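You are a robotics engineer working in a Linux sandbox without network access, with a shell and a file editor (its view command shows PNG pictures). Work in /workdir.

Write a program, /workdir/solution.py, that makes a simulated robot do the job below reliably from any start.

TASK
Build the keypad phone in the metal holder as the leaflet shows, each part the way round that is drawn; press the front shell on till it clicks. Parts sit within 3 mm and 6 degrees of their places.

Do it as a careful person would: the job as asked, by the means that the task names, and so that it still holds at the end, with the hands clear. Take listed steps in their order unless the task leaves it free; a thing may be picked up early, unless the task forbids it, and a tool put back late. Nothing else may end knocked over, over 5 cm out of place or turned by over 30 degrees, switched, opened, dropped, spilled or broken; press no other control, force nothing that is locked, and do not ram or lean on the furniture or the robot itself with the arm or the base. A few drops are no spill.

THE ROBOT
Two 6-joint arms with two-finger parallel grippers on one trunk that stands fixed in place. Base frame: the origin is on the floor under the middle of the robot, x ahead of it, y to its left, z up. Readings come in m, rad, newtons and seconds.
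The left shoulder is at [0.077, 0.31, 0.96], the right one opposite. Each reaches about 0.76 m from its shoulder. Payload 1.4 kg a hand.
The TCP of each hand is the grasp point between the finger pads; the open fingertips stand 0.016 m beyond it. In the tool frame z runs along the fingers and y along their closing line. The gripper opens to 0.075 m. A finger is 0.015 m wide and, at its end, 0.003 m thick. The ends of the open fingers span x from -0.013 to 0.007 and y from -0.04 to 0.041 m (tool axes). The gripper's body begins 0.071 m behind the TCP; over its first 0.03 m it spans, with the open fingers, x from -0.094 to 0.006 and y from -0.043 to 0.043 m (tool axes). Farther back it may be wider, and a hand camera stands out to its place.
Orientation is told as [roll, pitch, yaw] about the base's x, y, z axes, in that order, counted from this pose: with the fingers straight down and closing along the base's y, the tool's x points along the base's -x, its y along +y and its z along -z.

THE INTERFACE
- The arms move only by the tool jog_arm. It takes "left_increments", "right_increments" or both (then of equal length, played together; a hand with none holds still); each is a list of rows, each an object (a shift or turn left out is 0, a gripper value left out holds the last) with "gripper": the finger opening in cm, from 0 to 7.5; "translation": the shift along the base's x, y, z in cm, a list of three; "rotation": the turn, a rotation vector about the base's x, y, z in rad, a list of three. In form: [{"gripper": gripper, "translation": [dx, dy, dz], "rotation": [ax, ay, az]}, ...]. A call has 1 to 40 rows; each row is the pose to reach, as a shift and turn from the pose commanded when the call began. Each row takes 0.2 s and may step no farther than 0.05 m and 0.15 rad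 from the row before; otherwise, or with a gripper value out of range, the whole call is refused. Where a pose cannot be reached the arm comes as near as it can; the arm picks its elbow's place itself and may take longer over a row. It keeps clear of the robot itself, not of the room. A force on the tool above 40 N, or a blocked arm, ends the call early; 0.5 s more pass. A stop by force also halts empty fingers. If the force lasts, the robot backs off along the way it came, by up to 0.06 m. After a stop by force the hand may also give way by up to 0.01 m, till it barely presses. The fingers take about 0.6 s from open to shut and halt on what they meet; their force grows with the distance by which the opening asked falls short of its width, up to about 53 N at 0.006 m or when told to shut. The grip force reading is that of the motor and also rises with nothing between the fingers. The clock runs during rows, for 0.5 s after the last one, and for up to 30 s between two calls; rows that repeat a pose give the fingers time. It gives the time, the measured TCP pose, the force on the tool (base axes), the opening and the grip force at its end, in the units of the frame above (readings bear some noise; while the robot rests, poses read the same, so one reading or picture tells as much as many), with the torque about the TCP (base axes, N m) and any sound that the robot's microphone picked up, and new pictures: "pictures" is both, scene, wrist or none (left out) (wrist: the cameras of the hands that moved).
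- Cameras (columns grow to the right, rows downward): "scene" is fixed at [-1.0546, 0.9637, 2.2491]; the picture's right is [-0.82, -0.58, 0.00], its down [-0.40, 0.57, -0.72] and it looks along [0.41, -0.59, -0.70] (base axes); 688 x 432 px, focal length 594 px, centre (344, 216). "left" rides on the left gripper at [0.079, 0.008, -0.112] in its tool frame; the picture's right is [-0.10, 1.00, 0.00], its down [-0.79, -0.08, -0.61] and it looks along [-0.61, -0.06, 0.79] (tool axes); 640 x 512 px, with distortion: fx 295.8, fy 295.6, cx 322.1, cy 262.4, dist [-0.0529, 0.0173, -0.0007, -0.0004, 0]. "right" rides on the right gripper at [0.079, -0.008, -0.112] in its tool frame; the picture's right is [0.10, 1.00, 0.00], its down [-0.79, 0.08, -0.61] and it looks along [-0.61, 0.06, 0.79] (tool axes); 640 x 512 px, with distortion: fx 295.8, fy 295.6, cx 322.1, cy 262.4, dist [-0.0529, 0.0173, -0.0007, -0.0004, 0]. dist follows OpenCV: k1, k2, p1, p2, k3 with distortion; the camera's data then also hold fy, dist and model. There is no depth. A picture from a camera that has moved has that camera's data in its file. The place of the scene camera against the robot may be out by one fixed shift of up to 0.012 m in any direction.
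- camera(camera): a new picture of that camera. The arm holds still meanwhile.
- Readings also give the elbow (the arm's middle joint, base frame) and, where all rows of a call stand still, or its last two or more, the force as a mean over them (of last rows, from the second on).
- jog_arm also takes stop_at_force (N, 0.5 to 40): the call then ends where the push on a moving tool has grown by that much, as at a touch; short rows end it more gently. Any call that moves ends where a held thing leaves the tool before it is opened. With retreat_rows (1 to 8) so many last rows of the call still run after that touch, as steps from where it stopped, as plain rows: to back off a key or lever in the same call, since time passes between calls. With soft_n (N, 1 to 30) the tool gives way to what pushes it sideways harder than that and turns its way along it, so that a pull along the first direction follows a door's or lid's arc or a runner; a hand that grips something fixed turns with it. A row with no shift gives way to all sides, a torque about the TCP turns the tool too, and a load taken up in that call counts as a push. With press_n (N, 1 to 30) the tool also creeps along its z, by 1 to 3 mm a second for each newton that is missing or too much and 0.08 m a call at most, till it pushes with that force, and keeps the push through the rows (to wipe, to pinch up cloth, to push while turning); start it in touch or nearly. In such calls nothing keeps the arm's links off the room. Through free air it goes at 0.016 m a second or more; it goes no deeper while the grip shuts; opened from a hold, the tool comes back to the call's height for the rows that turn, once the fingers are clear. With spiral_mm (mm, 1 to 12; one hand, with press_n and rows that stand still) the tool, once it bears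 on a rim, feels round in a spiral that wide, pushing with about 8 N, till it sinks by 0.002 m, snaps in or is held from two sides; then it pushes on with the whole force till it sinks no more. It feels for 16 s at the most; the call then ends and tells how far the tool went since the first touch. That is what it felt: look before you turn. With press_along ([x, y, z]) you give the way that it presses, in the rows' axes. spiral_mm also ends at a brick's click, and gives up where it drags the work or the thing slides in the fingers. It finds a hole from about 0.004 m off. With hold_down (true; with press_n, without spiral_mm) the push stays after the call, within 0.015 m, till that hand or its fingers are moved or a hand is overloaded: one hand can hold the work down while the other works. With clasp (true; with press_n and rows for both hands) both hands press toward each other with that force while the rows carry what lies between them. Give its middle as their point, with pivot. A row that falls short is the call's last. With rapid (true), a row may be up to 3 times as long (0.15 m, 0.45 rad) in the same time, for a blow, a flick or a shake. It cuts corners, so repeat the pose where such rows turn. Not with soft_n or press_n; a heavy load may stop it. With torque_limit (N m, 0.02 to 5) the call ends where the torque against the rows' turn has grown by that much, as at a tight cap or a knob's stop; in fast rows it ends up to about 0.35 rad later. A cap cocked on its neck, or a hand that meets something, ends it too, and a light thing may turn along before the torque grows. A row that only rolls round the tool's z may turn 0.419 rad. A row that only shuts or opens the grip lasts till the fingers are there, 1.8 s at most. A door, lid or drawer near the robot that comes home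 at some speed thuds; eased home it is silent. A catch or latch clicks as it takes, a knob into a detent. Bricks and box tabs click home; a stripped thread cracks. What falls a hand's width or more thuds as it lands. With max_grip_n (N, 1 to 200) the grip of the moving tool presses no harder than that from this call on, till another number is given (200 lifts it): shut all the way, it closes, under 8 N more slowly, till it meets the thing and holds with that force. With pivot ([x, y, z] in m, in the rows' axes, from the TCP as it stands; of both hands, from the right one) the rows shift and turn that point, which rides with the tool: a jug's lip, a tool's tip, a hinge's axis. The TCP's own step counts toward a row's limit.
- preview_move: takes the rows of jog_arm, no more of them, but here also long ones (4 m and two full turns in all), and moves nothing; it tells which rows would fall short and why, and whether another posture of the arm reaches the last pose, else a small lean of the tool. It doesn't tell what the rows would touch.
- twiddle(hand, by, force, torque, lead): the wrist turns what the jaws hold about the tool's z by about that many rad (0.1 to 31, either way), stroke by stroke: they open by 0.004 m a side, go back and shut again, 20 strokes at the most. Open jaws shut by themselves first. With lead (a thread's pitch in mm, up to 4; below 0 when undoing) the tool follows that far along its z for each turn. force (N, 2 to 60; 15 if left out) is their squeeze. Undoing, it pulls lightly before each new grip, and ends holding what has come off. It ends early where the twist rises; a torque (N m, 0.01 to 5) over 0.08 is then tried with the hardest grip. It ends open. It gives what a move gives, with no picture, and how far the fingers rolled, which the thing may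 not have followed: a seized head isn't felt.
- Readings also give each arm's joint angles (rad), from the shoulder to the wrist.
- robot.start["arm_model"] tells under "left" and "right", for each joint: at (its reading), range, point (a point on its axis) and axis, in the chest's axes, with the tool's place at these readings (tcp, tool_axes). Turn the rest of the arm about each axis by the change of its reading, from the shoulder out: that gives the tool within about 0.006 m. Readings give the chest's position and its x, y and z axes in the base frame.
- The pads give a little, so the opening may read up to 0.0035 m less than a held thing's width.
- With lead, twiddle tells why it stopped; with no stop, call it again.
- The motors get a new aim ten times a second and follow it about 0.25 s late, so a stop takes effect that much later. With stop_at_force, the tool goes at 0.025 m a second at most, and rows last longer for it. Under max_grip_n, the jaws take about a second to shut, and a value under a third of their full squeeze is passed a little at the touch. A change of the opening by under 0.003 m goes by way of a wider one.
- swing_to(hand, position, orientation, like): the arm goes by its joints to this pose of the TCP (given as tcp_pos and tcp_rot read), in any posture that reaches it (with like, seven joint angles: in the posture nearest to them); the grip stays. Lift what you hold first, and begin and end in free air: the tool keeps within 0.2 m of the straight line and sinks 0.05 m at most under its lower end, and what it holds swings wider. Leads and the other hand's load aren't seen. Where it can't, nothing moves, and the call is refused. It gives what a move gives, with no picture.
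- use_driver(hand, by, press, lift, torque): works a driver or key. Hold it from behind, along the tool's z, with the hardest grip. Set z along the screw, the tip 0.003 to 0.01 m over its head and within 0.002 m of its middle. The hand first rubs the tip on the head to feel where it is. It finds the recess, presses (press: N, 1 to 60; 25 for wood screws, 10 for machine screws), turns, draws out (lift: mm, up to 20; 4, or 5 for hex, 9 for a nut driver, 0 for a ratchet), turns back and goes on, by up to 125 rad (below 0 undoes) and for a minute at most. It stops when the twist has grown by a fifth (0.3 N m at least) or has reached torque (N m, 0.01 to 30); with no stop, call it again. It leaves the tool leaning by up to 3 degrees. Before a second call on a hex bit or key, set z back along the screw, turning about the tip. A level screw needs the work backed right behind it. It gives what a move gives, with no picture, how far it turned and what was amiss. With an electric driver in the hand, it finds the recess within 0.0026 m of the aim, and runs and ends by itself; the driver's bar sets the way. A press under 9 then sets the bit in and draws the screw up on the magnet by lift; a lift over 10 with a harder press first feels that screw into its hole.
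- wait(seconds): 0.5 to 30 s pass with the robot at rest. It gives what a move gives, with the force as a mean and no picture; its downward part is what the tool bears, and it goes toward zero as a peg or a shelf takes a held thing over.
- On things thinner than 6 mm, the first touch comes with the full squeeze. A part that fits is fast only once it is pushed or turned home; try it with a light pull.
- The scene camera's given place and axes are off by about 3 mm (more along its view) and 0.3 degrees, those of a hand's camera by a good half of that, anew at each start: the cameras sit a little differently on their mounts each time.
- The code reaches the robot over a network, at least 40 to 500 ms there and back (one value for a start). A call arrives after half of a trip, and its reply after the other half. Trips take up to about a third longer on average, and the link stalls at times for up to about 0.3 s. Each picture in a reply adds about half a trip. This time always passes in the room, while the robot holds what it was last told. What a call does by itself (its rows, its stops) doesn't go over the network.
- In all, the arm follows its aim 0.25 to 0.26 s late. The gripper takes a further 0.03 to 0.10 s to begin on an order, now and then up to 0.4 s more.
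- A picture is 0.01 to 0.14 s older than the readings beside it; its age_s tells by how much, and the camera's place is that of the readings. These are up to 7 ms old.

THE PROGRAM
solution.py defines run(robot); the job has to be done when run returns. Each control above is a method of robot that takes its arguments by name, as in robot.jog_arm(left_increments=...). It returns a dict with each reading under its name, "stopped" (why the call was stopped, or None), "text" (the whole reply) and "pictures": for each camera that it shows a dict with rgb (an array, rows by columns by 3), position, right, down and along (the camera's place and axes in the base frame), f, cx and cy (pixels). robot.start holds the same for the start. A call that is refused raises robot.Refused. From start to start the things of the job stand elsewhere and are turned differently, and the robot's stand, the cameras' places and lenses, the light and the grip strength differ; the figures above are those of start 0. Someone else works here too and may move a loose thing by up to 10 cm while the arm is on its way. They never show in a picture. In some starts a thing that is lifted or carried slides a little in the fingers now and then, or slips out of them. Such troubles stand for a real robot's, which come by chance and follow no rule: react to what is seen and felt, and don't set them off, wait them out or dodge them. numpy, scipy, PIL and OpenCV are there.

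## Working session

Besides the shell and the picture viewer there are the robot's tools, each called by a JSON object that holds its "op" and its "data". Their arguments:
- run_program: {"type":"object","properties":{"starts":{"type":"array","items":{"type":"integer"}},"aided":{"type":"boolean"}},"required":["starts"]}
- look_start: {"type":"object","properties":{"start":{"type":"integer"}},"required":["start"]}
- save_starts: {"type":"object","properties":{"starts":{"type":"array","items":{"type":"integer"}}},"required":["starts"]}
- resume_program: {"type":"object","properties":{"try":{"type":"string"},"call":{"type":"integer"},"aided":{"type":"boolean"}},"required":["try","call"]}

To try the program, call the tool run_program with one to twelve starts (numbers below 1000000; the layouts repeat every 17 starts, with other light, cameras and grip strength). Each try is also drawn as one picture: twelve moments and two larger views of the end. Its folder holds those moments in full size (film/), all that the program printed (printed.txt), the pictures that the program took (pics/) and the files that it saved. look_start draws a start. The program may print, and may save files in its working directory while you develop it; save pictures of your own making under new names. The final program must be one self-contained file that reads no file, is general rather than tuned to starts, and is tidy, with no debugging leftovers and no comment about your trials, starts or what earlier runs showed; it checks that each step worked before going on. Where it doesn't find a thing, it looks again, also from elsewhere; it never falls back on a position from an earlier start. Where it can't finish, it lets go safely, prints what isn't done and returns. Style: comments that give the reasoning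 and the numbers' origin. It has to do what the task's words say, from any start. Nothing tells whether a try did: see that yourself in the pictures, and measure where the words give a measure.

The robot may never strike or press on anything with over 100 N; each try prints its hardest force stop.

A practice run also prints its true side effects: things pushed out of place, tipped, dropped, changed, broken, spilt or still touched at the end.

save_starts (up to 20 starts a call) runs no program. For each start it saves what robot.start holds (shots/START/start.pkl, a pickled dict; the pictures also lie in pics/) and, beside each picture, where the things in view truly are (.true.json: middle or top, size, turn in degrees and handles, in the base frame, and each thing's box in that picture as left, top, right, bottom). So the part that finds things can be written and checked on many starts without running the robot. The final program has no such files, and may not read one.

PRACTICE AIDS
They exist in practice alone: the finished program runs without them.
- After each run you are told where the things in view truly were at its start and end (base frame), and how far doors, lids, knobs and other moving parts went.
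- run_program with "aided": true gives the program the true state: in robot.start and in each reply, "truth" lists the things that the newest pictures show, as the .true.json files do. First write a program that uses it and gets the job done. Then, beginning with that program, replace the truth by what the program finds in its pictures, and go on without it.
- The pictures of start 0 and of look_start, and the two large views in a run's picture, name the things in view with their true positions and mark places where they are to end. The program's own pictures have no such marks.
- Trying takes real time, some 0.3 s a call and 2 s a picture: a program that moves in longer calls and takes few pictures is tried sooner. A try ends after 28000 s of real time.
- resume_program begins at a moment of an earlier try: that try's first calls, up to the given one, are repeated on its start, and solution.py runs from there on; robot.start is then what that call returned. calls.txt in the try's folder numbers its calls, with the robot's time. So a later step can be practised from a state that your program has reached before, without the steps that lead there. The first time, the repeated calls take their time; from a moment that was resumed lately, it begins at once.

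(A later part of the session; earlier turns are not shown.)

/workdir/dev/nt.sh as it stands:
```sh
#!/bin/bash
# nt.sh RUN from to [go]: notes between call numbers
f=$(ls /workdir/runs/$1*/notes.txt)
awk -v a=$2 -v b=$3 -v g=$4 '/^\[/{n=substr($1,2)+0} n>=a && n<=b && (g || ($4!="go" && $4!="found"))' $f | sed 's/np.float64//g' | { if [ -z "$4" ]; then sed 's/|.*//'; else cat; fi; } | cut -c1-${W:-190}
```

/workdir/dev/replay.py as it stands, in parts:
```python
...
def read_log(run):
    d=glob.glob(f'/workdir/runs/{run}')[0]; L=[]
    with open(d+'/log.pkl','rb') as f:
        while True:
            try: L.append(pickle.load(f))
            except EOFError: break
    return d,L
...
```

{"op": "run_program", "data": {"starts": [63,19]}}

```text
start 63: the program ran to its end; ended at 805 s after 279 calls; force stops 0; side effects: none; picture: runs/015_start63/film.png
truly, at the start (base frame, m): rear shell middle [0.397, 0.088, 0.76], turned -51.0 degrees; small battery middle [0.315, 0.29, 0.755], turned 90.0 degrees; loudspeaker middle [0.395, 0.29, 0.755], turned 0.0 degrees; rear camera middle [0.45, 0.29, 0.755], turned -90.0 degrees; vibration motor middle [0.505, 0.29, 0.755], turned -90.0 degrees; torch module middle [0.465, 0.205, 0.755], turned 0.0 degrees; main board middle [0.33, -0.035, 0.754], turned -90.0 degrees; display module middle [0.31, -0.13, 0.754], turned 90.0 degrees; earpiece middle [0.385, -0.13, 0.754], turned -90.0 degrees; keypad middle [0.465, -0.13, 0.756], turned -90.0 degrees; front shell middle [0.544, 0.023, 0.749], turned 103.0 degrees; parts rest middle [0.405, 0.245, 0.746], turned -90.0 degrees; parts rest middle [0.41, -0.085, 0.746], turned -90.0 degrees; mended phone middle [0.355, -0.26, 0.748], turned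 -86.0 degrees; boxed charger middle [0.495, -0.26, 0.749], turned -95.0 degrees; brown mailer left inner wall middle [0.355, -0.381, 0.741], turned to -0.0 degrees (shut 90.0, open 0.0)
truly, at the end (base frame, m): rear shell middle [0.405, 0.08, 0.756], turned -90.0 degrees; main board middle [0.406, 0.08, 0.76], turned -90.0 degrees; display module middle [0.31, -0.13, 0.754], turned 90.0 degrees; earpiece middle [0.386, -0.129, 0.754], turned -88.0 degrees; keypad middle [0.465, -0.13, 0.756], turned -90.0 degrees; front shell middle [0.544, 0.023, 0.749], turned 103.0 degrees; brown mailer left front ear middle [0.276, -0.455, 0.741], turned to -0.0 degrees (shut 90.0, open 0.0); brown mailer left wall top middle [0.355, -0.412, 0.741], turned to -0.0 degrees (shut 90.0, open 0.0); brown mailer left outer wall middle [0.355, -0.445, 0.741], turned to -0.0 degrees (shut 90.0, open 0.0); brown mailer left inner wall middle [0.355, -0.381, 0.741], turned to -0.0 degrees (shut 90.0, open 0.0); brown mailer front wall middle [0.275, -0.565, 0.741], turned to 0.0 degrees (shut 90.0, open 0.0); brown mailer left back ear middle [0.434, -0.455, 0.741], turned to 0.0 degrees (shut 90.0, open 0.0); brown mailer middle [0.355, -0.565, 0.741], turned -90.0 degrees; mended phone middle [0.355, -0.26, 0.748], turned -86.0 degrees; brown mailer back wall middle [0.436, -0.565, 0.741], turned to -0.0 degrees (shut 90.0, open 0.0); parts rest middle [0.405, 0.245, 0.746], turned -90.0 degrees
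truly, parts that move: brown mailer left inner wall turns from 90 (shut) to 0 (open) degrees: -0 at the start, -0 to -0 on the way, -0 at the end; brown mailer left front ear turns from 90 (shut) to 0 (open) degrees: -0 at the start, -0 to -0 on the way, -0 at the end; brown mailer left wall top turns from 90 (shut) to 0 (open) degrees: -0 at the start, -0 to -0 on the way, -0 at the end; brown mailer left outer wall turns from 90 (shut) to 0 (open) degrees: -0 at the start, -0 to -0 on the way, -0 at the end; brown mailer front wall turns from 90 (shut) to 0 (open) degrees: 0 at the start, 0 to 0 on the way, 0 at the end; brown mailer left lid wing turns from 90 (shut) to 0 (open) degrees: 0 at the start, 0 to 0 on the way, 0 at the end; brown mailer left back ear turns from 90 (shut) to 0 (open) degrees: 0 at the start, 0 to 0 on the way, 0 at the end; brown mailer back wall turns from 90 (shut) to 0 (open) degrees: -0 at the start, -0 to -0 on the way, -0 at the end
Trying again: the motor is not to be seen in the fingers.
Trying again: the main board is not down in its seat.
Trying again: the main board is not down in its seat.
Trying again: the main board is not down in its seat.
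Trying again: the earpiece is not to be seen in the fingers.
Giving up: too many setbacks. Not done: fitting the earpiece, fitting the display, fitting the keypad, fitting the front shell, pressing the front shell on.
real seconds 1099

start 19: the program ran to its end; ended at 1077 s after 335 calls; force stops 0; side effects: none; picture: runs/015_start19/film.png
truly, at the start (base frame, m): rear shell middle [0.445, -0.077, 0.759], turned -68.0 degrees; small battery middle [0.322, 0.137, 0.755], turned 85.0 degrees; loudspeaker middle [0.401, 0.131, 0.755], turned -5.0 degrees; rear camera middle [0.456, 0.126, 0.755], turned -95.0 degrees; vibration motor middle [0.511, 0.122, 0.755], turned -95.0 degrees; torch module middle [0.464, 0.04, 0.755], turned -5.0 degrees; main board middle [0.335, -0.215, 0.754], turned -88.0 degrees; display module middle [0.319, -0.31, 0.754], turned 92.0 degrees; earpiece middle [0.394, -0.307, 0.754], turned -88.0 degrees; keypad middle [0.474, -0.304, 0.756], turned -88.0 degrees; front shell middle [0.49, -0.211, 0.75], turned -88.0 degrees; parts rest middle [0.417, -0.261, 0.746], turned -88.0 degrees; mended phone middle [0.355, -0.41, 0.748], turned -86.0 degrees; boxed charger middle [0.495, -0.41, 0.749], turned -95.0 degrees; brown mailer left inner wall middle [0.355, -0.531, 0.741], turned to -0.0 degrees (shut 90.0, open 0.0); parts rest middle [0.408, 0.085, 0.746], turned -95.0 degrees
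truly, at the end (base frame, m): rear shell middle [0.405, -0.07, 0.756], turned -90.0 degrees; small battery middle [0.381, -0.07, 0.755], turned -90.0 degrees; loudspeaker middle [0.419, -0.07, 0.755], turned 90.0 degrees; rear camera middle [0.437, -0.06, 0.755], turned -90.0 degrees; vibration motor middle [0.437, -0.08, 0.755], turned -101.0 degrees; torch module middle [0.453, -0.07, 0.755], turned -90.0 degrees; main board middle [0.405, -0.07, 0.761], turned -90.0 degrees; display module middle [0.425, -0.069, 0.762], turned -90.0 degrees; earpiece middle [0.454, -0.069, 0.762], turned -90.0 degrees; keypad middle [0.376, -0.069, 0.764], turned -90.0 degrees; front shell middle [0.405, -0.07, 0.761], turned -90.0 degrees; mended phone middle [0.355, -0.41, 0.748], turned -86.0 degrees; brown mailer left inner wall middle [0.355, -0.531, 0.741], turned to -0.0 degrees (shut 90.0, open 0.0); brown mailer left wall top middle [0.355, -0.563, 0.741], turned to -0.0 degrees (shut 90.0, open 0.0); brown mailer left front ear middle [0.276, -0.605, 0.741], turned to -0.0 degrees (shut 90.0, open 0.0); brown mailer left outer wall middle [0.355, -0.595, 0.741], turned to -0.0 degrees (shut 90.0, open 0.0)
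truly, parts that move: brown mailer left inner wall turns from 90 (shut) to 0 (open) degrees: -0 at the start, -0 to -0 on the way, -0 at the end; brown mailer left wall top turns from 90 (shut) to 0 (open) degrees: -0 at the start, -0 to -0 on the way, -0 at the end; brown mailer left front ear turns from 90 (shut) to 0 (open) degrees: -0 at the start, -0 to -0 on the way, -0 at the end; brown mailer left outer wall turns from 90 (shut) to 0 (open) degrees: -0 at the start, -0 to -0 on the way, -0 at the end
Trying again: the motor is not to be seen in the fingers.
Trying again: the motor is not to be seen in the fingers.
Giving up: the front shell does not click. Not done: pressing the front shell on.
real seconds 1389
```

```bash
cd /workdir; bash dev/nt.sh 015_start19 0 999 | grep -E 'PLAN|SEAT|Trying|PRESS|after|over |CP|sunk|lifted|shut' | grep -v hover | cut -c1-200
```

```text
CP rear shell call 19
[21 81s r] PLAN rear shell right lean 10 tip 0.6 width 52.0 gaps (4.5, 4.5) to holder 0 yaw 22 cost 0.4 
[28 106s r] shut 51.5 52.0 12.1 
[29 108s r] lifted 51.5 [ 1.41 -0.18  0.45 -0.02  0.04  0.  ] [ 0.14  0.38 -0.23 -0.   -0.02  0.  ] 
[35 132s r] sunk [-0.22 -0.37  0.53] [0.54 0.53] [-0.4, -1.1, 3.3] 
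[40 143s r] SEAT rear shell [-0.34 -0.21  0.28] 0.52 [ 0.42 -0.04  0.14  0.6 ] 
CP battery call 40
[42 143s r] PLAN battery right lean 5 tip 2.9 width 36.0 gaps (4.5, 4.5) to rear shell 0 yaw 175 cost 3.0 
[50 173s r] shut 35.3 36.0 10.1 
[51 175s r] lifted 35.3 [ 0.33 -0.06 -1.57  0.    0.01  0.  ] [-0.08 -1.11  0.    0.01  0.    0.  ] 
[57 202s r] sunk [-0.32  0.81 -0.35] [ 0.95 -0.35] [0.7, 0.5, 2.4] 
[62 213s r] SEAT battery [-0.25  0.39 -0.05] 0.53 [-0.07  0.18 -0.04 -0.29] 
CP torch call 62
[64 213s r] PLAN torch right lean 20 tip 2.9 width 15.75 gaps (4.5, 1.6) to rear shell 0 yaw 85 cost 2.8 
[72 244s r] shut 15.1 15.75 14.7 
[73 246s r] lifted 15.1 [-0.96 -0.03 -0.62  0.   -0.02 -0.  ] [-0.12  0.    0.18 -0.    0.    0.  ] 
[77 264s r] sunk [-0.46 -0.14 -0.05] [ 0.49 -0.05] [-3.7, -2.8, 3.0] 
[82 275s r] SEAT torch [-0.33 -0.03  0.18] 0.37 [0.16 0.15 0.19 0.2 ] 
CP loudspeaker call 82
[85 283s r] PLAN loudspeaker left lean 15 tip 2.9 width 23.5 gaps (4.5, 4.5) to rear shell 0 yaw -95 cost 1.7 
[94 317s l] shut 23.0 23.5 13.6 
[95 319s l] lifted 23.0 [ 0.14  0.01 -0.1  -0.    0.    0.  ] [ 0.05 -0.22 -0.15 -0.   -0.    0.  ] 
[99 337s l] sunk [-0.33  0.2  -0.08] [ 0.39 -0.08] [-0.4, 0.4, 2.8] 
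[104 349s l] SEAT loudspeaker [-0.37  0.12  0.01] 0.43 [ 0.08 -0.12 -0.07  0.13] 
CP motor call 104
[106 349s l] PLAN motor left lean 20 tip 2.9 width 11.4 gaps (4.5, 4.5) to rear shell 0 yaw -5 cost 1.5 
[113 376s l] shut 10.8 11.4 16.2 
[114 378s l] lifted 10.8 [ 0.87  0.01  0.03 -0.    0.01  0.  ] [ 0.03 -0.15 -0.1  -0.   -0.   -0.  ] 
Trying again: the motor is not to be seen in the fingers.
[123 402s l] PLAN motor left lean 25 tip 2.9 width 11.4 gaps (4.5, 4.5) to rear shell 0 yaw -5 cost 1.7 
[132 436s l] shut 10.8 11.4 15.3 
[133 438s l] lifted 10.8 [-0.13 -0.    0.54  0.   -0.01 -0.  ] [-0.05  0.6   0.52  0.01  0.    0.  ] 
Trying again: the motor is not to be seen in the fingers.
[146 478s l] PLAN motor left lean 20 tip 3.6 width 11.4 gaps (4.5, 4.5) to rear shell 0 yaw -5 cost 1.9 
[155 511s l] shut 10.8 11.4 18.3 
[156 513s l] lifted 10.8 [ 1.06 -0.    0.84  0.   -0.01 -0.  ] [ 0.    0.53  0.4   0.01 -0.   -0.  ] 
[162 537s l] sunk [ 0.63 -0.53  0.69] [0.85 0.69] [-2.8, 4.3, 2.1] 
[167 549s l] SEAT motor [0.5  0.24 0.17] 0.58 [0.18 0.11 0.17 0.24] 
CP rear camera call 167
[169 549s l] PLAN rear camera left lean 15 tip 2.9 width 11.6 gaps (4.5, 2.5) to rear shell 90 yaw -5 cost 1.9 
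[177 581s l] shut 11.2 11.6 17.0 
[178 583s l] lifted 11.2 [ 2.81  0.01  0.09 -0.   -0.    0.  ] [ 0.18 -0.06  0.22 -0.   -0.   -0.  ] 
[182 599s l] sunk [ 0.11 -0.2   0.33] [0.23 0.33] [2.2, -2.4, 4.0] 
[187 611s l] SEAT rear camera [ 0.15 -0.13  0.27] 0.21 [0.36 0.29 0.18 0.25] 
CP main board call 187
[190 620s l] PLAN main board right lean 10 tip -3 width 40.7 gaps (4.5, 4.5) to rear shell 0 yaw 2 cost 0.8 
[196 642s r] shut 40.3 40.7 9.3 
[197 644s r] lifted 40.3 [ 0.53  0.02  0.01  0.    0.   -0.  ] [-0.06  0.13  0.23  0.    0.01 -0.  ] 
[204 672s r] sunk [-0.51 -0.1   0.09] [0.52 0.09] [-0.6, -0.8, 2.5] 
[209 683s r] SEAT main board [-0.43 -0.07  0.11] 0.44 [0.18 0.09 0.03 0.12] 
CP earpiece call 209
[211 683s r] PLAN earpiece right lean 10 tip 1.9 width 13.5 gaps (4.5, 1.6) to main board 180 yaw 5 cost 2.5 
[218 710s r] shut 13.3 13.5 12.9 
[219 712s r] lifted 13.3 [ 0.94  0.    0.56 -0.01  0.    0.  ] [-0.1  -0.31  0.23 -0.    0.01  0.  ] 
[225 736s r] sunk [0.45 0.11 1.01] [0.47 1.01] [0.0, -0.7, 2.5] 
[226 741s r] sunk [0.53 0.09 0.96] [0.54 0.96] [-0.7, -0.2, 4.2] 
[231 752s r] SEAT earpiece [-0.37  0.5   0.67] 0.66 [0.68 0.94 0.67 0.4 ] 
CP display call 231
[237 752s r] PLAN display right lean 10 tip 0.8 width 43.0 gaps (4.5, 4.5) to right mat -78 yaw -88 cost 0.8 
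[243 783s r] shut 42.1 43.0 14.1 
[244 785s r] lifted 42.1 [-0.22 -0.02  0.18  0.01 -0.   -0.  ] [-0.14 -0.15  0.1  -0.01 -0.    0.  ] 
[248 804s r] sunk [-0.32  0.98  0.26] [1.04 0.26] [0.2, -1.0, 3.1] 
[253 808s r] PLAN display right lean 10 tip 0.8 width 34.7 gaps (4.5, 4.5) to main board 0 yaw -76 cost 0.7 
[260 836s r] shut 34.2 34.7 11.8 
[261 838s r] lifted 34.2 [ 1.34 -0.02  0.03 -0.   -0.01 -0.  ] [ 0.01 -0.05 -0.06 -0.01 -0.   -0.  ] 
[266 860s r] sunk [-0.51 -0.08  0.06] [0.55 0.06] [-0.3, -0.5, 3.5] 
[271 870s r] SEAT display [-0.28 -0.25 -0.05] 0.39 [-0.21  0.23  0.12 -0.33] 
CP keypad call 271
[273 870s r] PLAN keypad right lean 10 tip 0.8 width 36.0 gaps (4.5, 4.5) to main board 0 yaw 2 cost 0.2 
[280 895s r] shut 35.3 36.0 10.4 
[281 897s r] lifted 35.3 [ 0.28 -0.02 -0.15 -0.01  0.    0.  ] [ 0.1   0.12  0.06 -0.   -0.01 -0.  ] 
[288 926s r] sunk [-0.13  0.69 -0.36] [ 0.73 -0.36] [0.8, 0.1, 3.2] 
[293 937s r] SEAT keypad [-0.05  0.44 -0.38] 0.47 [-0.68  0.11 -0.08 -0.87] 
CP front shell call 293
[295 937s r] PLAN front shell right lean 10 tip 6 width 52.0 gaps (4.5, 4.5) to rear shell 0 yaw 2 cost 0.2 
[302 962s r] shut 51.8 52.0 12.3 
[303 964s r] lifted 51.8 [ 0.53 -0.04  0.93 -0.    0.    0.  ] [ 0.01  0.06  0.44  0.   -0.    0.  ] 
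[308 983s r] sunk [ 0.08 -0.09  0.87] [0.14 0.87] [3.4, 2.6, 1.5] 
[313 994s r] SEAT front shell [ 0.22 -0.31  0.34] 0.41 [0.43 0.32 0.25 0.37] 
CP press call 313
[315 999s r] over [-0.18 -1.63 22.83] 
[316 1003s r] over [-0.05 -0.09  9.19] 
[317 1006s r] over [-0.48  1.38  3.43] 
[318 1010s r] PRESS 10 False time: 1010.5
[319 1012s r] after [ 0.08 -0.08 -0.12 -0.   -0.01  0.  ] 
[320 1017s r] over [ 0.32 -0.6  -0.23] 
[321 1021s r] over [ 0.99 -1.31  4.83] 
[322 1025s r] over [ 0.91 -1.42  1.54] 
[323 1029s r] PRESS 18 False time: 1029.1
[324 1031s r] after [-0.04 -0.07 -0.34 -0.   -0.01  0.  ] 
[325 1035s r] over [ 0.47 -0.83 -0.31] 
[326 1040s r] over [ 2.32 -1.15 -0.12] 
[327 1044s r] over [ 0.4   1.71 -0.02] 
[328 1048s r] PRESS 30 False time: 1048.0
[329 1050s r] after [-0.08 -0.04 -0.72 -0.   -0.01  0.  ] 
[330 1054s r] over [ 0.36  1.71 -0.27] 
[331 1058s r] over [ 0.43  1.58 -0.01] 
[332 1063s r] over [0.44 1.6  0.02] 
[333 1067s r] PRESS 30 False time: 1066.9
[334 1069s r] after [-0.13 -0.13 -0.65 -0.   -0.01  0.  ] 
```

View /workdir/runs/015_start19/film.png

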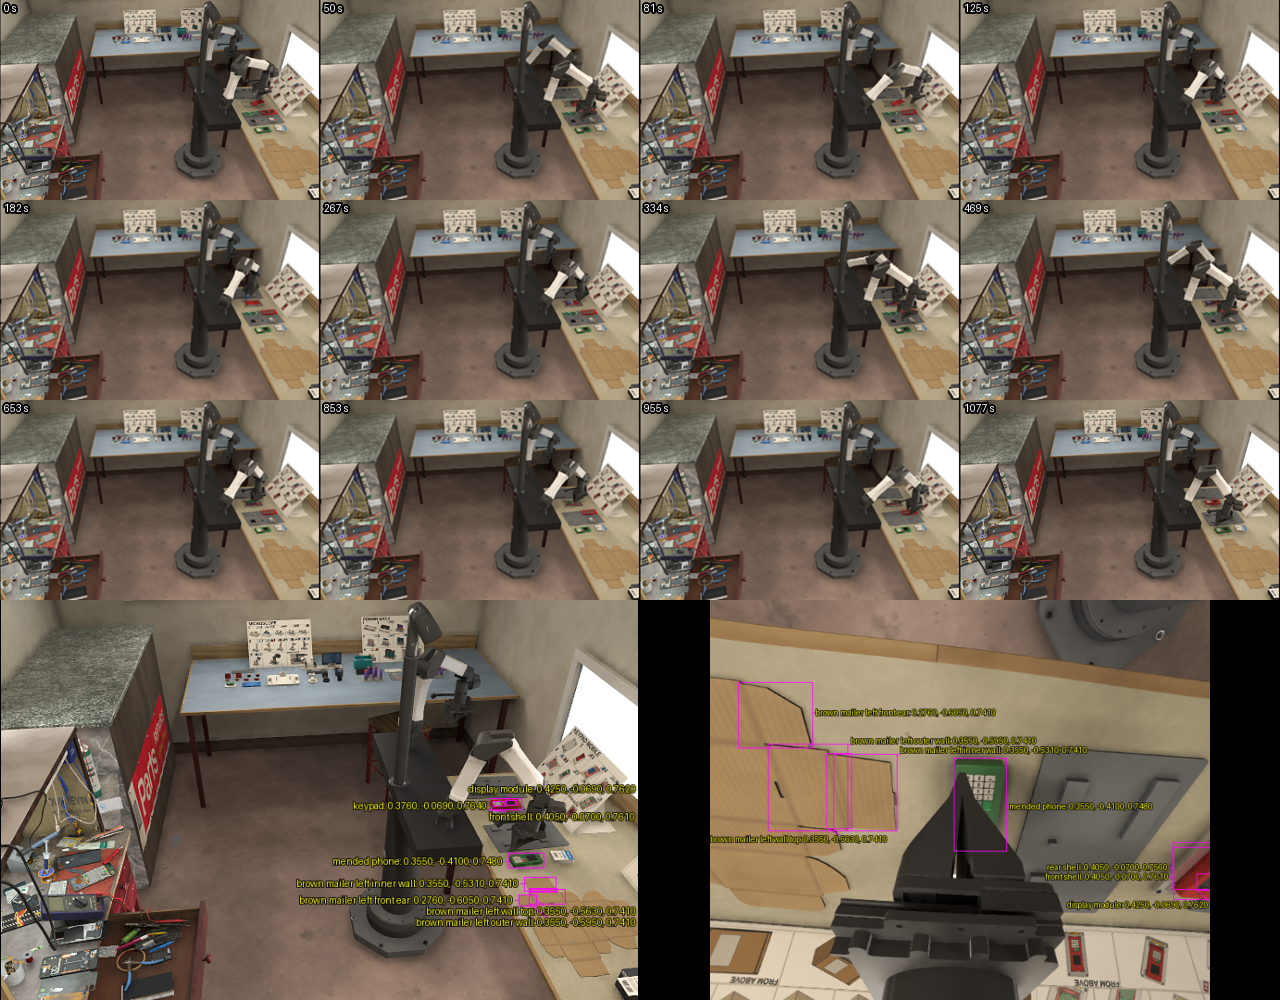

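```bash
cd /workdir; python - <<'EOF'
import sys; sys.path.insert(0,'/workdir/dev')
from replay import *
import re
d,L=read_log('015_start19')
std=('time','left_','right_','left j','right j','chest')
for l in L:
    t=l[3].get('text','')
    extra=[x for x in t.split('\n') if x and not x.startswith(std)]
    if extra and l[1]!='preview_move': print(l[0],extra)
for l in L:
    if l[0]>=306 and l[1]=='jog_arm':
        r=l[3]; print(l[0],{k:v for k,v in l[2].items() if 'incre' not in k},len(l[2].get('right_increments',[])),r['right_tcp_pos'],r['right_tcp_rot'],r['right_ft_force'],r['right_grip_width'],r['stopped'])
EOF
tail -30 runs/015_start19/calls.txt | cut -c1-200
```

```text
308 ['heard: snap']
306 {'pictures': 'wrist'} 12 [0.4016, -0.0623, 0.7891] [0.021, -0.199, -0.009] [0.5, 0.2, 0.0] 0.0518 None
307 {'pictures': 'wrist'} 14 [0.4017, -0.0623, 0.7891] [0.017, -0.199, -0.007] [-0.6, -1.6, -0.2] 0.0518 None
308 {'pictures': 'wrist'} 8 [0.4014, -0.0615, 0.7798] [0.017, -0.199, -0.005] [3.4, 2.6, 1.5] 0.0518 None
309 {} 3 [0.4014, -0.0623, 0.7797] [0.017, -0.199, -0.005] [-0.4, -0.2, -0.1] 0.0518 None
310 {} 2 [0.4012, -0.0622, 0.7797] [0.017, -0.197, -0.003] [-1.3, -0.4, 1.1] 0.0616 None
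311 {'pictures': 'wrist'} 5 [0.4017, -0.0649, 0.8039] [0.017, -0.199, -0.002] [5.0, 4.9, -1.4] 0.0616 None
313 {'pictures': 'wrist'} 20 [0.4027, -0.0634, 0.7993] [0.005, -0.03, 0.363] [-0.6, -0.4, 0.9] 0.0749 None
315 {'pictures': 'wrist'} 15 [0.4072, -0.0604, 0.8077] [0.01, -0.03, 0.363] [-4.6, -3.0, -0.3] 0.0238 None
316 {'pictures': 'wrist'} 11 [0.4087, -0.0603, 0.7941] [0.007, -0.035, 0.365] [-2.0, -0.1, 0.4] 0.0 None
317 {'pictures': 'wrist'} 12 [0.4099, -0.0593, 0.7883] [0.005, -0.031, 0.365] [0.4, 0.3, 0.4] 0.0 None
318 {'press_n': 10, 'press_along': [0, 0, -1]} 15 [0.41, -0.0591, 0.7828] [0.005, -0.033, 0.365] [-2.0, -1.3, 10.5] 0.0 None
319 {'pictures': 'wrist'} 5 [0.41, -0.0598, 0.7849] [0.005, -0.033, 0.365] [-2.8, -1.4, 0.2] 0.0 None
320 {'pictures': 'wrist'} 15 [0.4079, -0.0595, 0.7842] [-0.002, -0.028, 0.366] [0.0, -0.1, 3.1] 0.0 None
321 {'pictures': 'wrist'} 15 [0.4074, -0.0604, 0.7895] [0.007, -0.022, 0.363] [0.6, 0.4, 0.6] 0.0 None
322 {'pictures': 'wrist'} 13 [0.4071, -0.0603, 0.7863] [-0.004, -0.019, 0.364] [-2.5, -2.8, 0.5] 0.0 None
323 {'press_n': 18, 'press_along': [0, 0, -1]} 15 [0.4078, -0.0594, 0.7814] [-0.002, -0.021, 0.364] [-1.3, -1.5, 16.6] 0.0 None
324 {'pictures': 'wrist'} 5 [0.4079, -0.0593, 0.7838] [-0.002, -0.021, 0.364] [0.7, -0.6, 7.2] 0.0 None
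325 {'pictures': 'wrist'} 15 [0.4075, -0.0593, 0.7832] [0.002, -0.03, 0.366] [-0.2, -2.7, 8.8] 0.0 None
326 {'pictures': 'wrist'} 15 [0.4075, -0.0612, 0.7836] [-0.002, -0.021, 0.363] [-1.7, -2.3, 4.9] 0.0 None
327 {'pictures': 'wrist'} 14 [0.4101, -0.0591, 0.784] [0.002, -0.033, 0.361] [-3.0, -2.1, 4.4] 0.0 None
328 {'press_n': 30, 'press_along': [0, 0, -1]} 15 [0.4099, -0.0586, 0.78] [0.0, -0.023, 0.362] [-4.8, -4.4, 27.5] 0.0 None
329 {'pictures': 'wrist'} 5 [0.41, -0.0591, 0.7817] [0.002, -0.03, 0.362] [2.3, 1.0, 17.1] 0.0 None
330 {'pictures': 'wrist'} 15 [0.4096, -0.0589, 0.7813] [0.006, -0.04, 0.363] [-1.8, -3.5, 18.4] 0.0 None
331 {'pictures': 'wrist'} 15 [0.4096, -0.0589, 0.7819] [-0.002, -0.035, 0.365] [-0.6, -2.1, 14.4] 0.0 None
332 {'pictures': 'wrist'} 14 [0.4094, -0.0585, 0.7823] [-0.003, -0.03, 0.365] [-1.4, -2.9, 12.5] 0.0 None
333 {'press_n': 30, 'press_along': [0, 0, -1]} 15 [0.4093, -0.0581, 0.7794] [-0.005, -0.019, 0.365] [-3.6, -4.8, 28.5] 0.0 None
334 {'pictures': 'wrist'} 5 [0.4095, -0.0585, 0.7814] [-0.005, -0.023, 0.365] [3.9, 1.1, 17.6] 0.0 None
335 {} 32 [0.2744, -0.4364, 0.8379] [-0.047, 0.017, 0.007] [-0.6, -1.8, -2.1] 0.0 None
306 976.5 s jog_arm
307 980.5 s jog_arm
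308 983.4 s jog_arm
309 985.3 s jog_arm
310 986.7 s jog_arm
311 988.7 s jog_arm
312 989.5 s preview_move
313 994.4 s jog_arm
314 995.2 s preview_move
315 999.1 s jog_arm
316 1002.6 s jog_arm
317 1006.2 s jog_arm
318 1010.5 s jog_arm
319 1012.5 s jog_arm
320 1016.8 s jog_arm
321 1021.0 s jog_arm
322 1024.9 s jog_arm
323 1029.1 s jog_arm
324 1031.1 s jog_arm
325 1035.3 s jog_arm
326 1039.7 s jog_arm
327 1043.8 s jog_arm
328 1048.0 s jog_arm
329 1049.9 s jog_arm
330 1054.2 s jog_arm
331 1058.5 s jog_arm
332 1062.7 s jog_arm
333 1066.9 s jog_arm
334 1068.8 s jog_arm
335 1076.5 s jog_arm
```

```bash
cd /workdir; bash dev/nt.sh 015_start19 112 146 go | cut -c1-220; bash dev/nt.sh 015_start63 0 999 | grep -E 'PLAN|SEAT|Trying|sunk|lifted' | cut -c1-150
```

```text
[113 376s l] shut 10.8 11.4 16.2 | holder:0.83/0 left m:0.92/1 rear c:0.92/2 motor:1.00/0
[114 378s l] lifted 10.8 [ 0.87  0.01  0.03 -0.    0.01  0.  ] [ 0.03 -0.15 -0.1  -0.   -0.   -0.  ] | holder:0.85/0 left m:0.95/2 rear c:0.98/1 motor:0.94/0
[115 384s l] go [1.07 1.45 0.47] | holder:0.99/1 front :0.89/1 rear s:0.94/1 left m:1.00/0 right :1.00/0 batter:0.99/0 keypad:0.71/1 loudsp:0.75/1 torch:0.88/0
Trying again: the motor is not to be seen in the fingers.
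[116 390s l] go [-2.58 -1.1  -0.46] | holder:0.84/0 left m:0.91/1 rear c:0.96/1 motor:0.94/0
[117 393s l] go [ 0.03 -1.81 -0.63] | holder:0.80/0 left m:0.96/0 rear c:0.98/1 motor:0.71/0
[118 397s l] go [ 1.01 -0.86 -0.2 ] | holder:0.81/0 left m:0.92/1 rear c:0.96/2 motor:0.82/0
[123 402s l] PLAN motor left lean 25 tip 2.9 width 11.4 gaps (4.5, 4.5) to rear shell 0 yaw -5 cost 1.7 | holder:0.85/0 left m:0.97/4 rear c:0.94/0 motor:1.00/1
[124 408s l] go [ 2.22 -0.51  3.38] | holder:0.90/0 left m:0.93/1 rear c:1.00/0 motor:1.00/0
[125 413s l] go [-1.26 -0.46 -0.38] | holder:0.82/0 left m:0.96/0 rear c:0.96/1 motor:1.00/0
[126 417s l] go [ 0.69 -0.28  0.4 ] | holder:0.78/0 left m:0.96/0 rear c:0.94/1 motor:1.00/0
[126 417s l] hover [0.7  0.15 7.15] | holder:0.78/0 left m:0.96/0 rear c:0.94/1 motor:1.00/0
[127 420s l] go [0.92 0.56 1.89] | holder:0.77/0 left m:0.94/0 rear c:0.98/1 motor:1.00/0
[127 420s l] down [0.91 0.55 1.91] | holder:0.77/0 left m:0.94/0 rear c:0.98/1 motor:1.00/0
[128 424s l] go [-0.47  0.32 -0.83] | holder:0.80/0 left m:0.96/1 rear c:0.96/1 motor:1.00/0
[128 424s l] down [0.56 0.21 0.8 ] | holder:0.80/0 left m:0.96/1 rear c:0.96/1 motor:1.00/0
[129 428s l] go [-0.4   0.75 -2.05] | holder:0.85/0 left m:0.94/0 rear c:0.98/2 motor:1.00/0
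[129 428s l] down [0.62 0.72 2.02] | holder:0.85/0 left m:0.94/0 rear c:0.98/2 motor:1.00/0
[130 432s l] go [0.65 0.21 0.05] | left m:0.92/1 rear c:0.92/1 motor:1.00/0
[130 432s l] down [0.61 0.37 0.08] | left m:0.92/1 rear c:0.92/1 motor:1.00/0
[132 436s l] shut 10.8 11.4 15.3 | left m:0.92/1 rear c:0.92/1 motor:1.00/0
[133 438s l] lifted 10.8 [-0.13 -0.    0.54  0.   -0.01 -0.  ] [-0.05  0.6   0.52  0.01  0.    0.  ] | holder:0.83/0 left m:0.93/1 rear c:1.00/7 motor:0.82/2
[134 444s l] go [ 0.93  0.69 -0.12] | holder:0.98/1 front :0.85/0 rear s:0.94/1 left m:1.00/0 right :1.00/0 batter:0.99/0 keypad:0.67/0 loudsp:0.68/0 torch:0.76/0 motor:0.71/0
[135 448s l] go [0.26 0.09 0.78] | holder:0.99/0 front :0.83/0 rear s:0.93/0 left m:1.00/0 right :1.00/0 batter:0.98/1 keypad:0.74/0 loudsp:0.71/0 motor:0.59/0
[136 451s l] go [-0.34 -0.5  -0.42] | holder:0.97/0 front :0.79/0 rear s:0.94/0 left m:1.00/0 right :1.00/0 batter:0.99/0 keypad:0.71/0 torch:0.91/0 motor:0.65/0
[136 451s l] hover [ 0.52 -0.32  4.08] [0.61 4.08] [0.16 0.68 0.44] | holder:0.97/0 front :0.79/0 rear s:0.94/0 left m:1.00/0 right :1.00/0 batter:0.99/0 keypad:0.71/0 torch:0.91/0 motor:0.6
[137 455s l] go [ 0.27 -1.21  1.19] | holder:0.99/0 front :0.78/1 rear s:0.95/1 left m:1.00/0 right :1.00/0 batter:0.97/1 keypad:0.64/1 loudsp:0.62/0 motor:0.65/0
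[137 455s l] hover [1.38 0.27 5.69] [1.42 5.69] [0.15 0.68 0.44] | holder:0.99/0 front :0.78/1 rear s:0.95/1 left m:1.00/0 right :1.00/0 batter:0.97/1 keypad:0.64/1 loudsp:0.62/0 motor:0.65/
[138 459s l] go [-0.97  0.37 -0.93] | holder:0.98/0 front :0.79/0 rear s:0.95/0 left m:1.00/0 right :1.00/0 batter:0.99/0 keypad:0.67/0 loudsp:0.63/0 torch:0.91/0
Trying again: the motor is not to be seen in the fingers.
[139 466s l] go [-0.13 -0.7   1.39] | holder:0.81/0 left m:0.95/1 rear c:0.98/2 motor:0.82/0
[140 469s l] go [-1.43 -0.41 -1.14] | holder:0.79/0 left m:0.96/1 rear c:1.00/1 motor:0.82/0
[141 473s l] go [-0.61 -0.62 -0.11] | left m:0.96/3 rear c:0.90/1 motor:0.71/0
[146 478s l] PLAN motor left lean 20 tip 3.6 width 11.4 gaps (4.5, 4.5) to rear shell 0 yaw -5 cost 1.9 | holder:0.83/0 left m:0.98/6 rear c:0.96/1 motor:1.00/7
[19 68s r] PLAN rear shell left lean 10 tip 0.6 width 52.0 gaps (4.5, 4.5) to holder 0 yaw 39 cost 0.4 
[27 92s l] lifted 51.2 [ 1.5   0.05 -0.11 -0.   -0.    0.  ] [ 0.08  0.58  0.49 -0.   -0.    0.  ] 
[34 118s l] sunk [0.24 0.01 0.56] [0.28 0.56] [-0.8, 1.2, 2.9] 
[39 128s l] SEAT rear shell [-0.21  0.22  0.43] 0.42 [0.6  0.03 0.27 0.83] 
[41 128s l] PLAN battery left lean 10 tip 2.9 width 52.0 gaps (4.5, 4.5) to rear shell 0 yaw 90 cost 1.9 
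[48 151s l] lifted 51.2 [0.72 0.02 0.6  0.01 0.   0.  ] [0.1  0.1  0.34 0.01 0.   0.01] 
[55 179s l] sunk [0.63 0.23 0.25] [0.72 0.25] [-0.6, 1.0, 3.3] 
[60 191s l] SEAT battery [0.55 0.3  0.34] 0.69 [0.22 0.61 0.45 0.06] 
[62 191s l] PLAN torch left lean 10 tip 3.6 width 15.75 gaps (4.5, 1.6) to rear shell 180 yaw -90 cost 2.7 
[69 214s l] lifted 15.3 [ 0.85  0.    1.45 -0.   -0.    0.  ] [-0.03  0.22 -0.06  0.01  0.   -0.  ] 
[76 242s l] sunk [0.18 0.   0.22] [0.18 0.22] [0.0, 0.5, 3.0] 
[81 252s l] SEAT torch [0.16 0.2  0.31] 0.29 [0.34 0.16 0.27 0.46] 
[83 252s l] PLAN loudspeaker left lean 10 tip 2.9 width 23.5 gaps (4.5, 4.5) to rear shell 180 yaw -90 cost 1.4 
[91 278s l] lifted 23.1 [ 0.48  0.01 -0.89 -0.   -0.01 -0.  ] [-0.02  0.21 -0.02  0.01  0.   -0.  ] 
[95 295s l] sunk [0.28 0.19 0.31] [0.39 0.31] [0.0, 0.3, 2.8] 
[100 305s l] SEAT loudspeaker [0.3  0.58 0.14] 0.66 [-0.02  0.39  0.29 -0.12] 
[102 305s l] PLAN motor left lean 10 tip 2.9 width 11.4 gaps (4.5, 4.5) to rear shell 0 yaw 0 cost 0.9 
Trying again: the motor is not to be seen in the fingers.
[118 346s l] PLAN motor left lean 15 tip 2.9 width 11.4 gaps (4.5, 4.5) to rear shell 0 yaw 0 cost 1.1 
[125 366s l] lifted 10.9 [ 1.88 -0.03  0.47  0.   -0.02 -0.  ] [-0.07  0.23  0.14  0.    0.    0.  ] 
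[129 381s l] sunk [-0.04 -0.01  1.29] [0.05 1.29] [-0.4, 1.1, 3.8] 
[130 385s l] sunk [-0.02 -0.1   1.2 ] [0.11 1.2 ] [-2.8, 3.6, 4.1] 
[135 396s l] SEAT motor [0.13 1.39 1.62] 1.4 [1.51 1.71 1.73 1.53] 
[137 396s l] PLAN rear camera left lean 10 tip 2.9 width 11.6 gaps (4.5, 2.5) to rear shell 90 yaw 0 cost 1.4 
[145 423s l] lifted 11.1 [ 0.   -0.01 -0.06  0.   -0.    0.  ] [0.06 0.02 0.08 0.   0.   0.  ] 
[154 457s l] sunk [-0.23 -0.35  0.57] [0.42 0.57] [-0.2, -0.2, 3.4] 
[159 466s l] SEAT rear camera [-0.14 -0.23  0.65] 0.31 [0.58 0.62 0.72 0.67] 
[161 466s l] PLAN main board left lean 10 tip -3 width 40.7 gaps (4.5, 4.5) to rear shell 0 yaw 0 cost 0.8 
[168 487s l] lifted 40.3 [ 1.69  0.03  1.53  0.    0.   -0.  ] [-0.04  0.11  0.22 -0.    0.    0.  ] 
[176 516s l] sunk [ 0.52 -0.35  1.52] [0.64 1.52] [-0.2, 0.3, 3.8] 
[177 520s l] sunk [0.58 0.53 0.85] [0.88 0.85] [-0.8, 0.8, 4.5] 
[182 530s l] SEAT main board [ 0.33 -0.13  0.97] 0.48 [-0.02  1.9   1.96  0.04] 
Trying again: the main board is not down in its seat.
[185 532s l] PLAN main board left lean 15 tip -3 width 40.7 gaps (4.5, 4.5) to rear shell 0 yaw 0 cost 0.9 
[195 564s l] lifted 40.1 [ 0.87 -0.08  0.17 -0.01  0.02 -0.  ] [ 0.03  0.45  0.5   0.   -0.01 -0.  ] 
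[199 577s l] sunk [0.49 0.12 1.58] [0.6  1.58] [0.6, 0.1, 3.3] 
[200 581s l] sunk [0.41 0.44 1.02] [0.62 1.02] [-0.3, 0.9, 3.3] 
[205 591s l] SEAT main board [0.37 0.58 1.05] 0.71 [0.17 1.96 1.94 0.15] 
Trying again: the main board is not down in its seat.
[208 593s l] PLAN main board left lean 5 tip -3 width 40.7 gaps (4.5, 4.5) to rear shell 0 yaw 0 cost 1.1 
[215 614s l] lifted 40.1 [-0.08 -0.01  0.09 -0.    0.01  0.  ] [ 0.01 -0.54  0.09 -0.   -0.    0.  ] 
[221 634s l] sunk [0.36 0.52 1.15] [0.68 1.15] [0.1, 0.0, 3.8] 
[222 638s l] sunk [0.43 0.62 0.79] [0.81 0.79] [1.2, 0.8, 5.1] 
[227 647s l] SEAT main board [0.44 0.6  1.04] 0.81 [0.19 1.88 1.9  0.21] 
Trying again: the main board is not down in its seat.
[230 650s l] PLAN main board left lean 10 tip 0.3 width 40.7 gaps (4.5, 4.5) to rear shell 0 yaw 0 cost 1.2 
[238 674s l] lifted 40.3 [ 0.26 -0.04  1.98 -0.    0.01 -0.  ] [ 0.01  0.1   0.37  0.   -0.   -0.  ] 
[248 709s l] sunk [0.37 0.14 0.21] [0.45 0.21] [0.9, 0.0, 3.1] 
[253 719s l] SEAT main board [0.27 0.19 0.22] 0.36 [0.2  0.23 0.25 0.21] 
[256 726s l] PLAN earpiece right lean 25 tip 1.9 width 13.5 gaps (4.5, 2.5) to main board 180 yaw 3 cost 3.1 
[263 747s r] lifted 13.2 [ 0.81 -0.   -0.13  0.    0.03 -0.  ] [ 0.01 -0.37  0.29 -0.   -0.   -0.  ] 
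[267 763s r] sunk [0.84 0.61 1.92] [1.05 1.92] [-1.7, -2.6, 3.3] 
[268 767s r] sunk [0.58 0.79 1.97] [1.   1.97] [-0.4, -1.7, 3.6] 
[271 777s r] sunk [ 0.33 -1.06  2.52] [1.13 2.52] [-0.3, -1.1, 2.8] 
Trying again: the earpiece is not to be seen in the fingers.
```

```bash
cd /workdir/dev; python ov.py 015_start63 motor 109,128,129,130,133,135 motor 5
```

```text
resumed 0.0 305.0 [-73.3 124.9 160.2]
diverged at 138: {'left_increments', 'pictures'} vs {'left_increments'}
```

View /tmp/a.png

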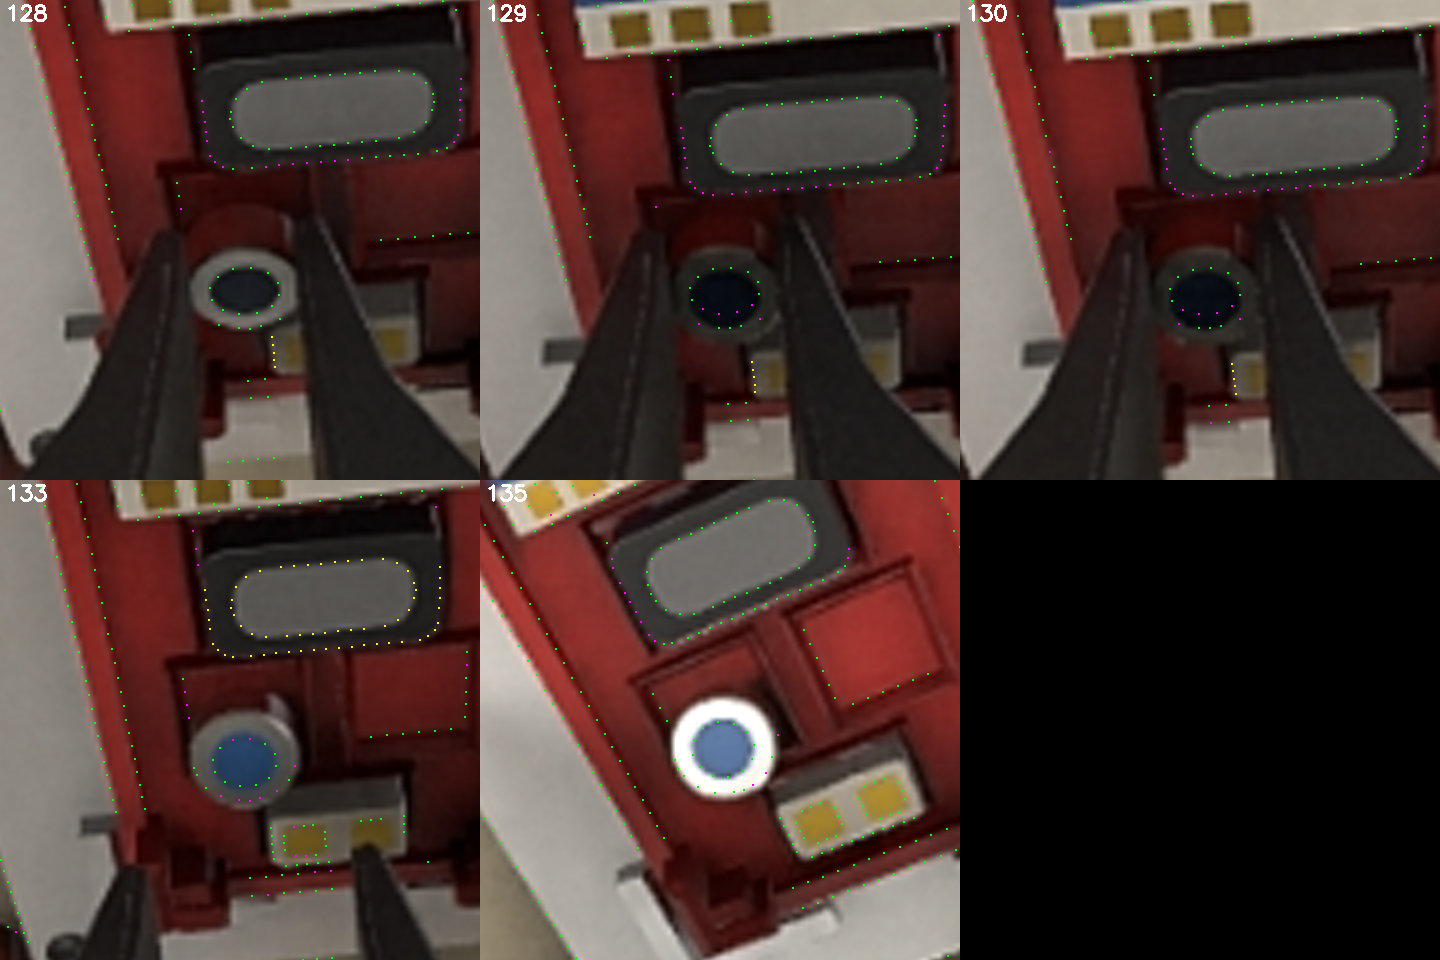

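```bash
cd /workdir/dev; bash nt.sh 015_start63 256 275 go | cut -c1-200; python ov.py 015_start63 earpiece 260,266,267,268,271,272 earpiece 5
```

```text
[256 726s l] PLAN earpiece right lean 25 tip 1.9 width 13.5 gaps (4.5, 2.5) to main board 180 yaw 3 cost 3.1 | holder:1.00/1 front :0.93/0 rear s:0.96/0 main b:1.00/1 left m:1.00/0 right :1.
[257 732s r] go [1.25 0.81 0.68] | holder:0.61/1 front :0.85/1 rear s:0.90/1 main b:0.88/0 left m:1.00/0 right :0.99/1 keypad:0.64/2 displa:1.00/0 earpie:0.95/3
[258 736s r] go [ 2.19 -0.75  0.55] | holder:0.72/0 front :0.72/1 rear s:0.82/0 main b:0.74/0 left m:1.00/0 right :0.97/0 keypad:0.64/1 displa:1.00/1 earpie:0.91/3
[259 739s r] go [-0.97  0.86  0.09] | holder:0.68/0 front :0.76/1 rear s:0.80/0 main b:0.68/0 left m:1.00/0 right :0.95/0 keypad:0.60/2 displa:0.98/0 earpie:0.66/0
[259 739s r] hover [0.98 0.91 5.75] | holder:0.68/0 front :0.76/1 rear s:0.80/0 main b:0.68/0 left m:1.00/0 right :0.95/0 keypad:0.60/2 displa:0.98/0 earpie:0.66/0
[260 743s r] go [-1.14  0.06 -0.03] | front :0.73/0 rear s:0.76/0 main b:0.81/1 left m:1.00/0 right :0.96/0 keypad:0.59/2 displa:0.98/1 earpie:0.64/1
[260 743s r] down [1.13 0.15 0.02] | front :0.73/0 rear s:0.76/0 main b:0.81/1 left m:1.00/0 right :0.96/0 keypad:0.59/2 displa:0.98/1 earpie:0.64/1
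[262 746s r] shut 13.2 13.5 12.9 | front :0.73/0 rear s:0.76/0 main b:0.81/1 left m:1.00/0 right :0.96/0 keypad:0.59/2 displa:0.98/1 earpie:0.64/1
[263 747s r] lifted 13.2 [ 0.81 -0.   -0.13  0.    0.03 -0.  ] [ 0.01 -0.37  0.29 -0.   -0.   -0.  ] | front :0.75/1 rear s:0.90/0 main b:0.82/1 left m:1.00/0 right :0.97/0 keypad:0.73/1 dis
[264 753s r] go [ 0.8  -2.11 -0.73] | holder:1.00/2 front :0.89/1 rear s:0.83/1 main b:0.96/3 left m:1.00/0 right :1.00/0
[264 753s r] slid [ 2.78 -0.    0.12 -0.   -0.15  0.  ] | holder:1.00/2 front :0.89/1 rear s:0.83/1 main b:0.96/3 left m:1.00/0 right :1.00/0 earpie:0.56/3
[265 757s r] go [0.81 1.23 2.02] | holder:0.93/3 front :0.88/1 rear s:0.79/1 main b:0.95/0 left m:1.00/0 right :1.00/0 earpie:0.66/0
[266 760s r] go [0.36 0.2  0.58] | holder:0.97/2 front :0.83/1 rear s:0.77/0 main b:0.94/1 left m:1.00/0 right :1.00/0 earpie:0.58/1
[266 760s r] hover [ 0.21 -0.44  3.94] [0.51 3.94] [0.22 1.89 0.88] | holder:0.97/2 front :0.83/1 rear s:0.77/0 main b:0.94/1 left m:1.00/0 right :1.00/0 earpie:0.58/1
[267 763s r] sunk [0.84 0.61 1.92] [1.05 1.92] [-1.7, -2.6, 3.3] | holder:0.97/14 front :0.77/1 rear s:0.83/2 main b:0.96/2 left m:1.00/1 right :1.00/0 earpie:0.60/4
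[268 767s r] sunk [0.58 0.79 1.97] [1.   1.97] [-0.4, -1.7, 3.6] | holder:0.97/9 front :0.81/1 rear s:0.82/0 main b:0.96/1 left m:1.00/0 right :1.00/0 earpie:0.58/1
[269 771s r] go [-0.39 -0.71 -1.37] | holder:0.97/0 front :0.81/1 rear s:0.85/2 main b:0.96/2 left m:1.00/0 right :0.96/0 earpie:0.50/3
[269 771s r] hover [-0.71  1.03  2.42] [1.27 2.42] [0.17 1.61 0.77] | holder:0.97/0 front :0.81/1 rear s:0.85/2 main b:0.96/2 left m:1.00/0 right :0.96/0 earpie:0.50/3
[270 774s r] go [ 0.   -0.6   0.22] | holder:0.95/1 front :0.81/2 rear s:0.86/2 main b:0.96/5 left m:1.00/0 right :1.00/0 earpie:0.54/1
[270 774s r] hover [-0.51  0.05  3.71] [0.51 3.71] [0.15 1.57 0.75] | holder:0.95/1 front :0.81/2 rear s:0.86/2 main b:0.96/5 left m:1.00/0 right :1.00/0 earpie:0.54/1
[271 777s r] slid [ 3.09 -0.04  0.49 -0.01 -0.19  0.01] | holder:0.97/1 front :0.85/0 rear s:0.75/3 main b:0.95/1 left m:1.00/0 right :0.96/0 earpie:0.63/0
[271 777s r] sunk [ 0.33 -1.06  2.52] [1.13 2.52] [-0.3, -1.1, 2.8] | holder:0.97/1 front :0.85/0 rear s:0.75/3 main b:0.95/1 left m:1.00/0 right :0.96/0 earpie:0.63/0
Trying again: the earpiece is not to be seen in the fingers.
Giving up: too many setbacks. Not done: fitting the earpiece, fitting the display, fitting the keypad, fitting the front shell, pressing the front shell on.
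[273 787s r] go [-0.4   0.42 -1.19] | holder:0.64/0 front :0.71/0 rear s:0.87/0 main b:0.84/1 left m:1.00/0 right :0.97/0 keypad:0.76/0 displa:1.00/0 earpie:0.66/0
[274 790s r] go [-0.47  0.38  0.39] | front :0.69/0 rear s:0.77/1 main b:0.81/0 left m:1.00/0 right :0.97/0 keypad:0.76/1 displa:0.99/0 earpie:0.71/0
[275 794s r] go [0.58 0.31 0.63] | holder:0.71/0 front :0.67/1 rear s:0.80/0 main b:0.73/1 left m:1.00/0 right :0.97/0 keypad:0.77/1 displa:0.98/0 earpie:0.65/0
resumed 0.0 718.8 [-58.9 125.9 153.5]
done
```

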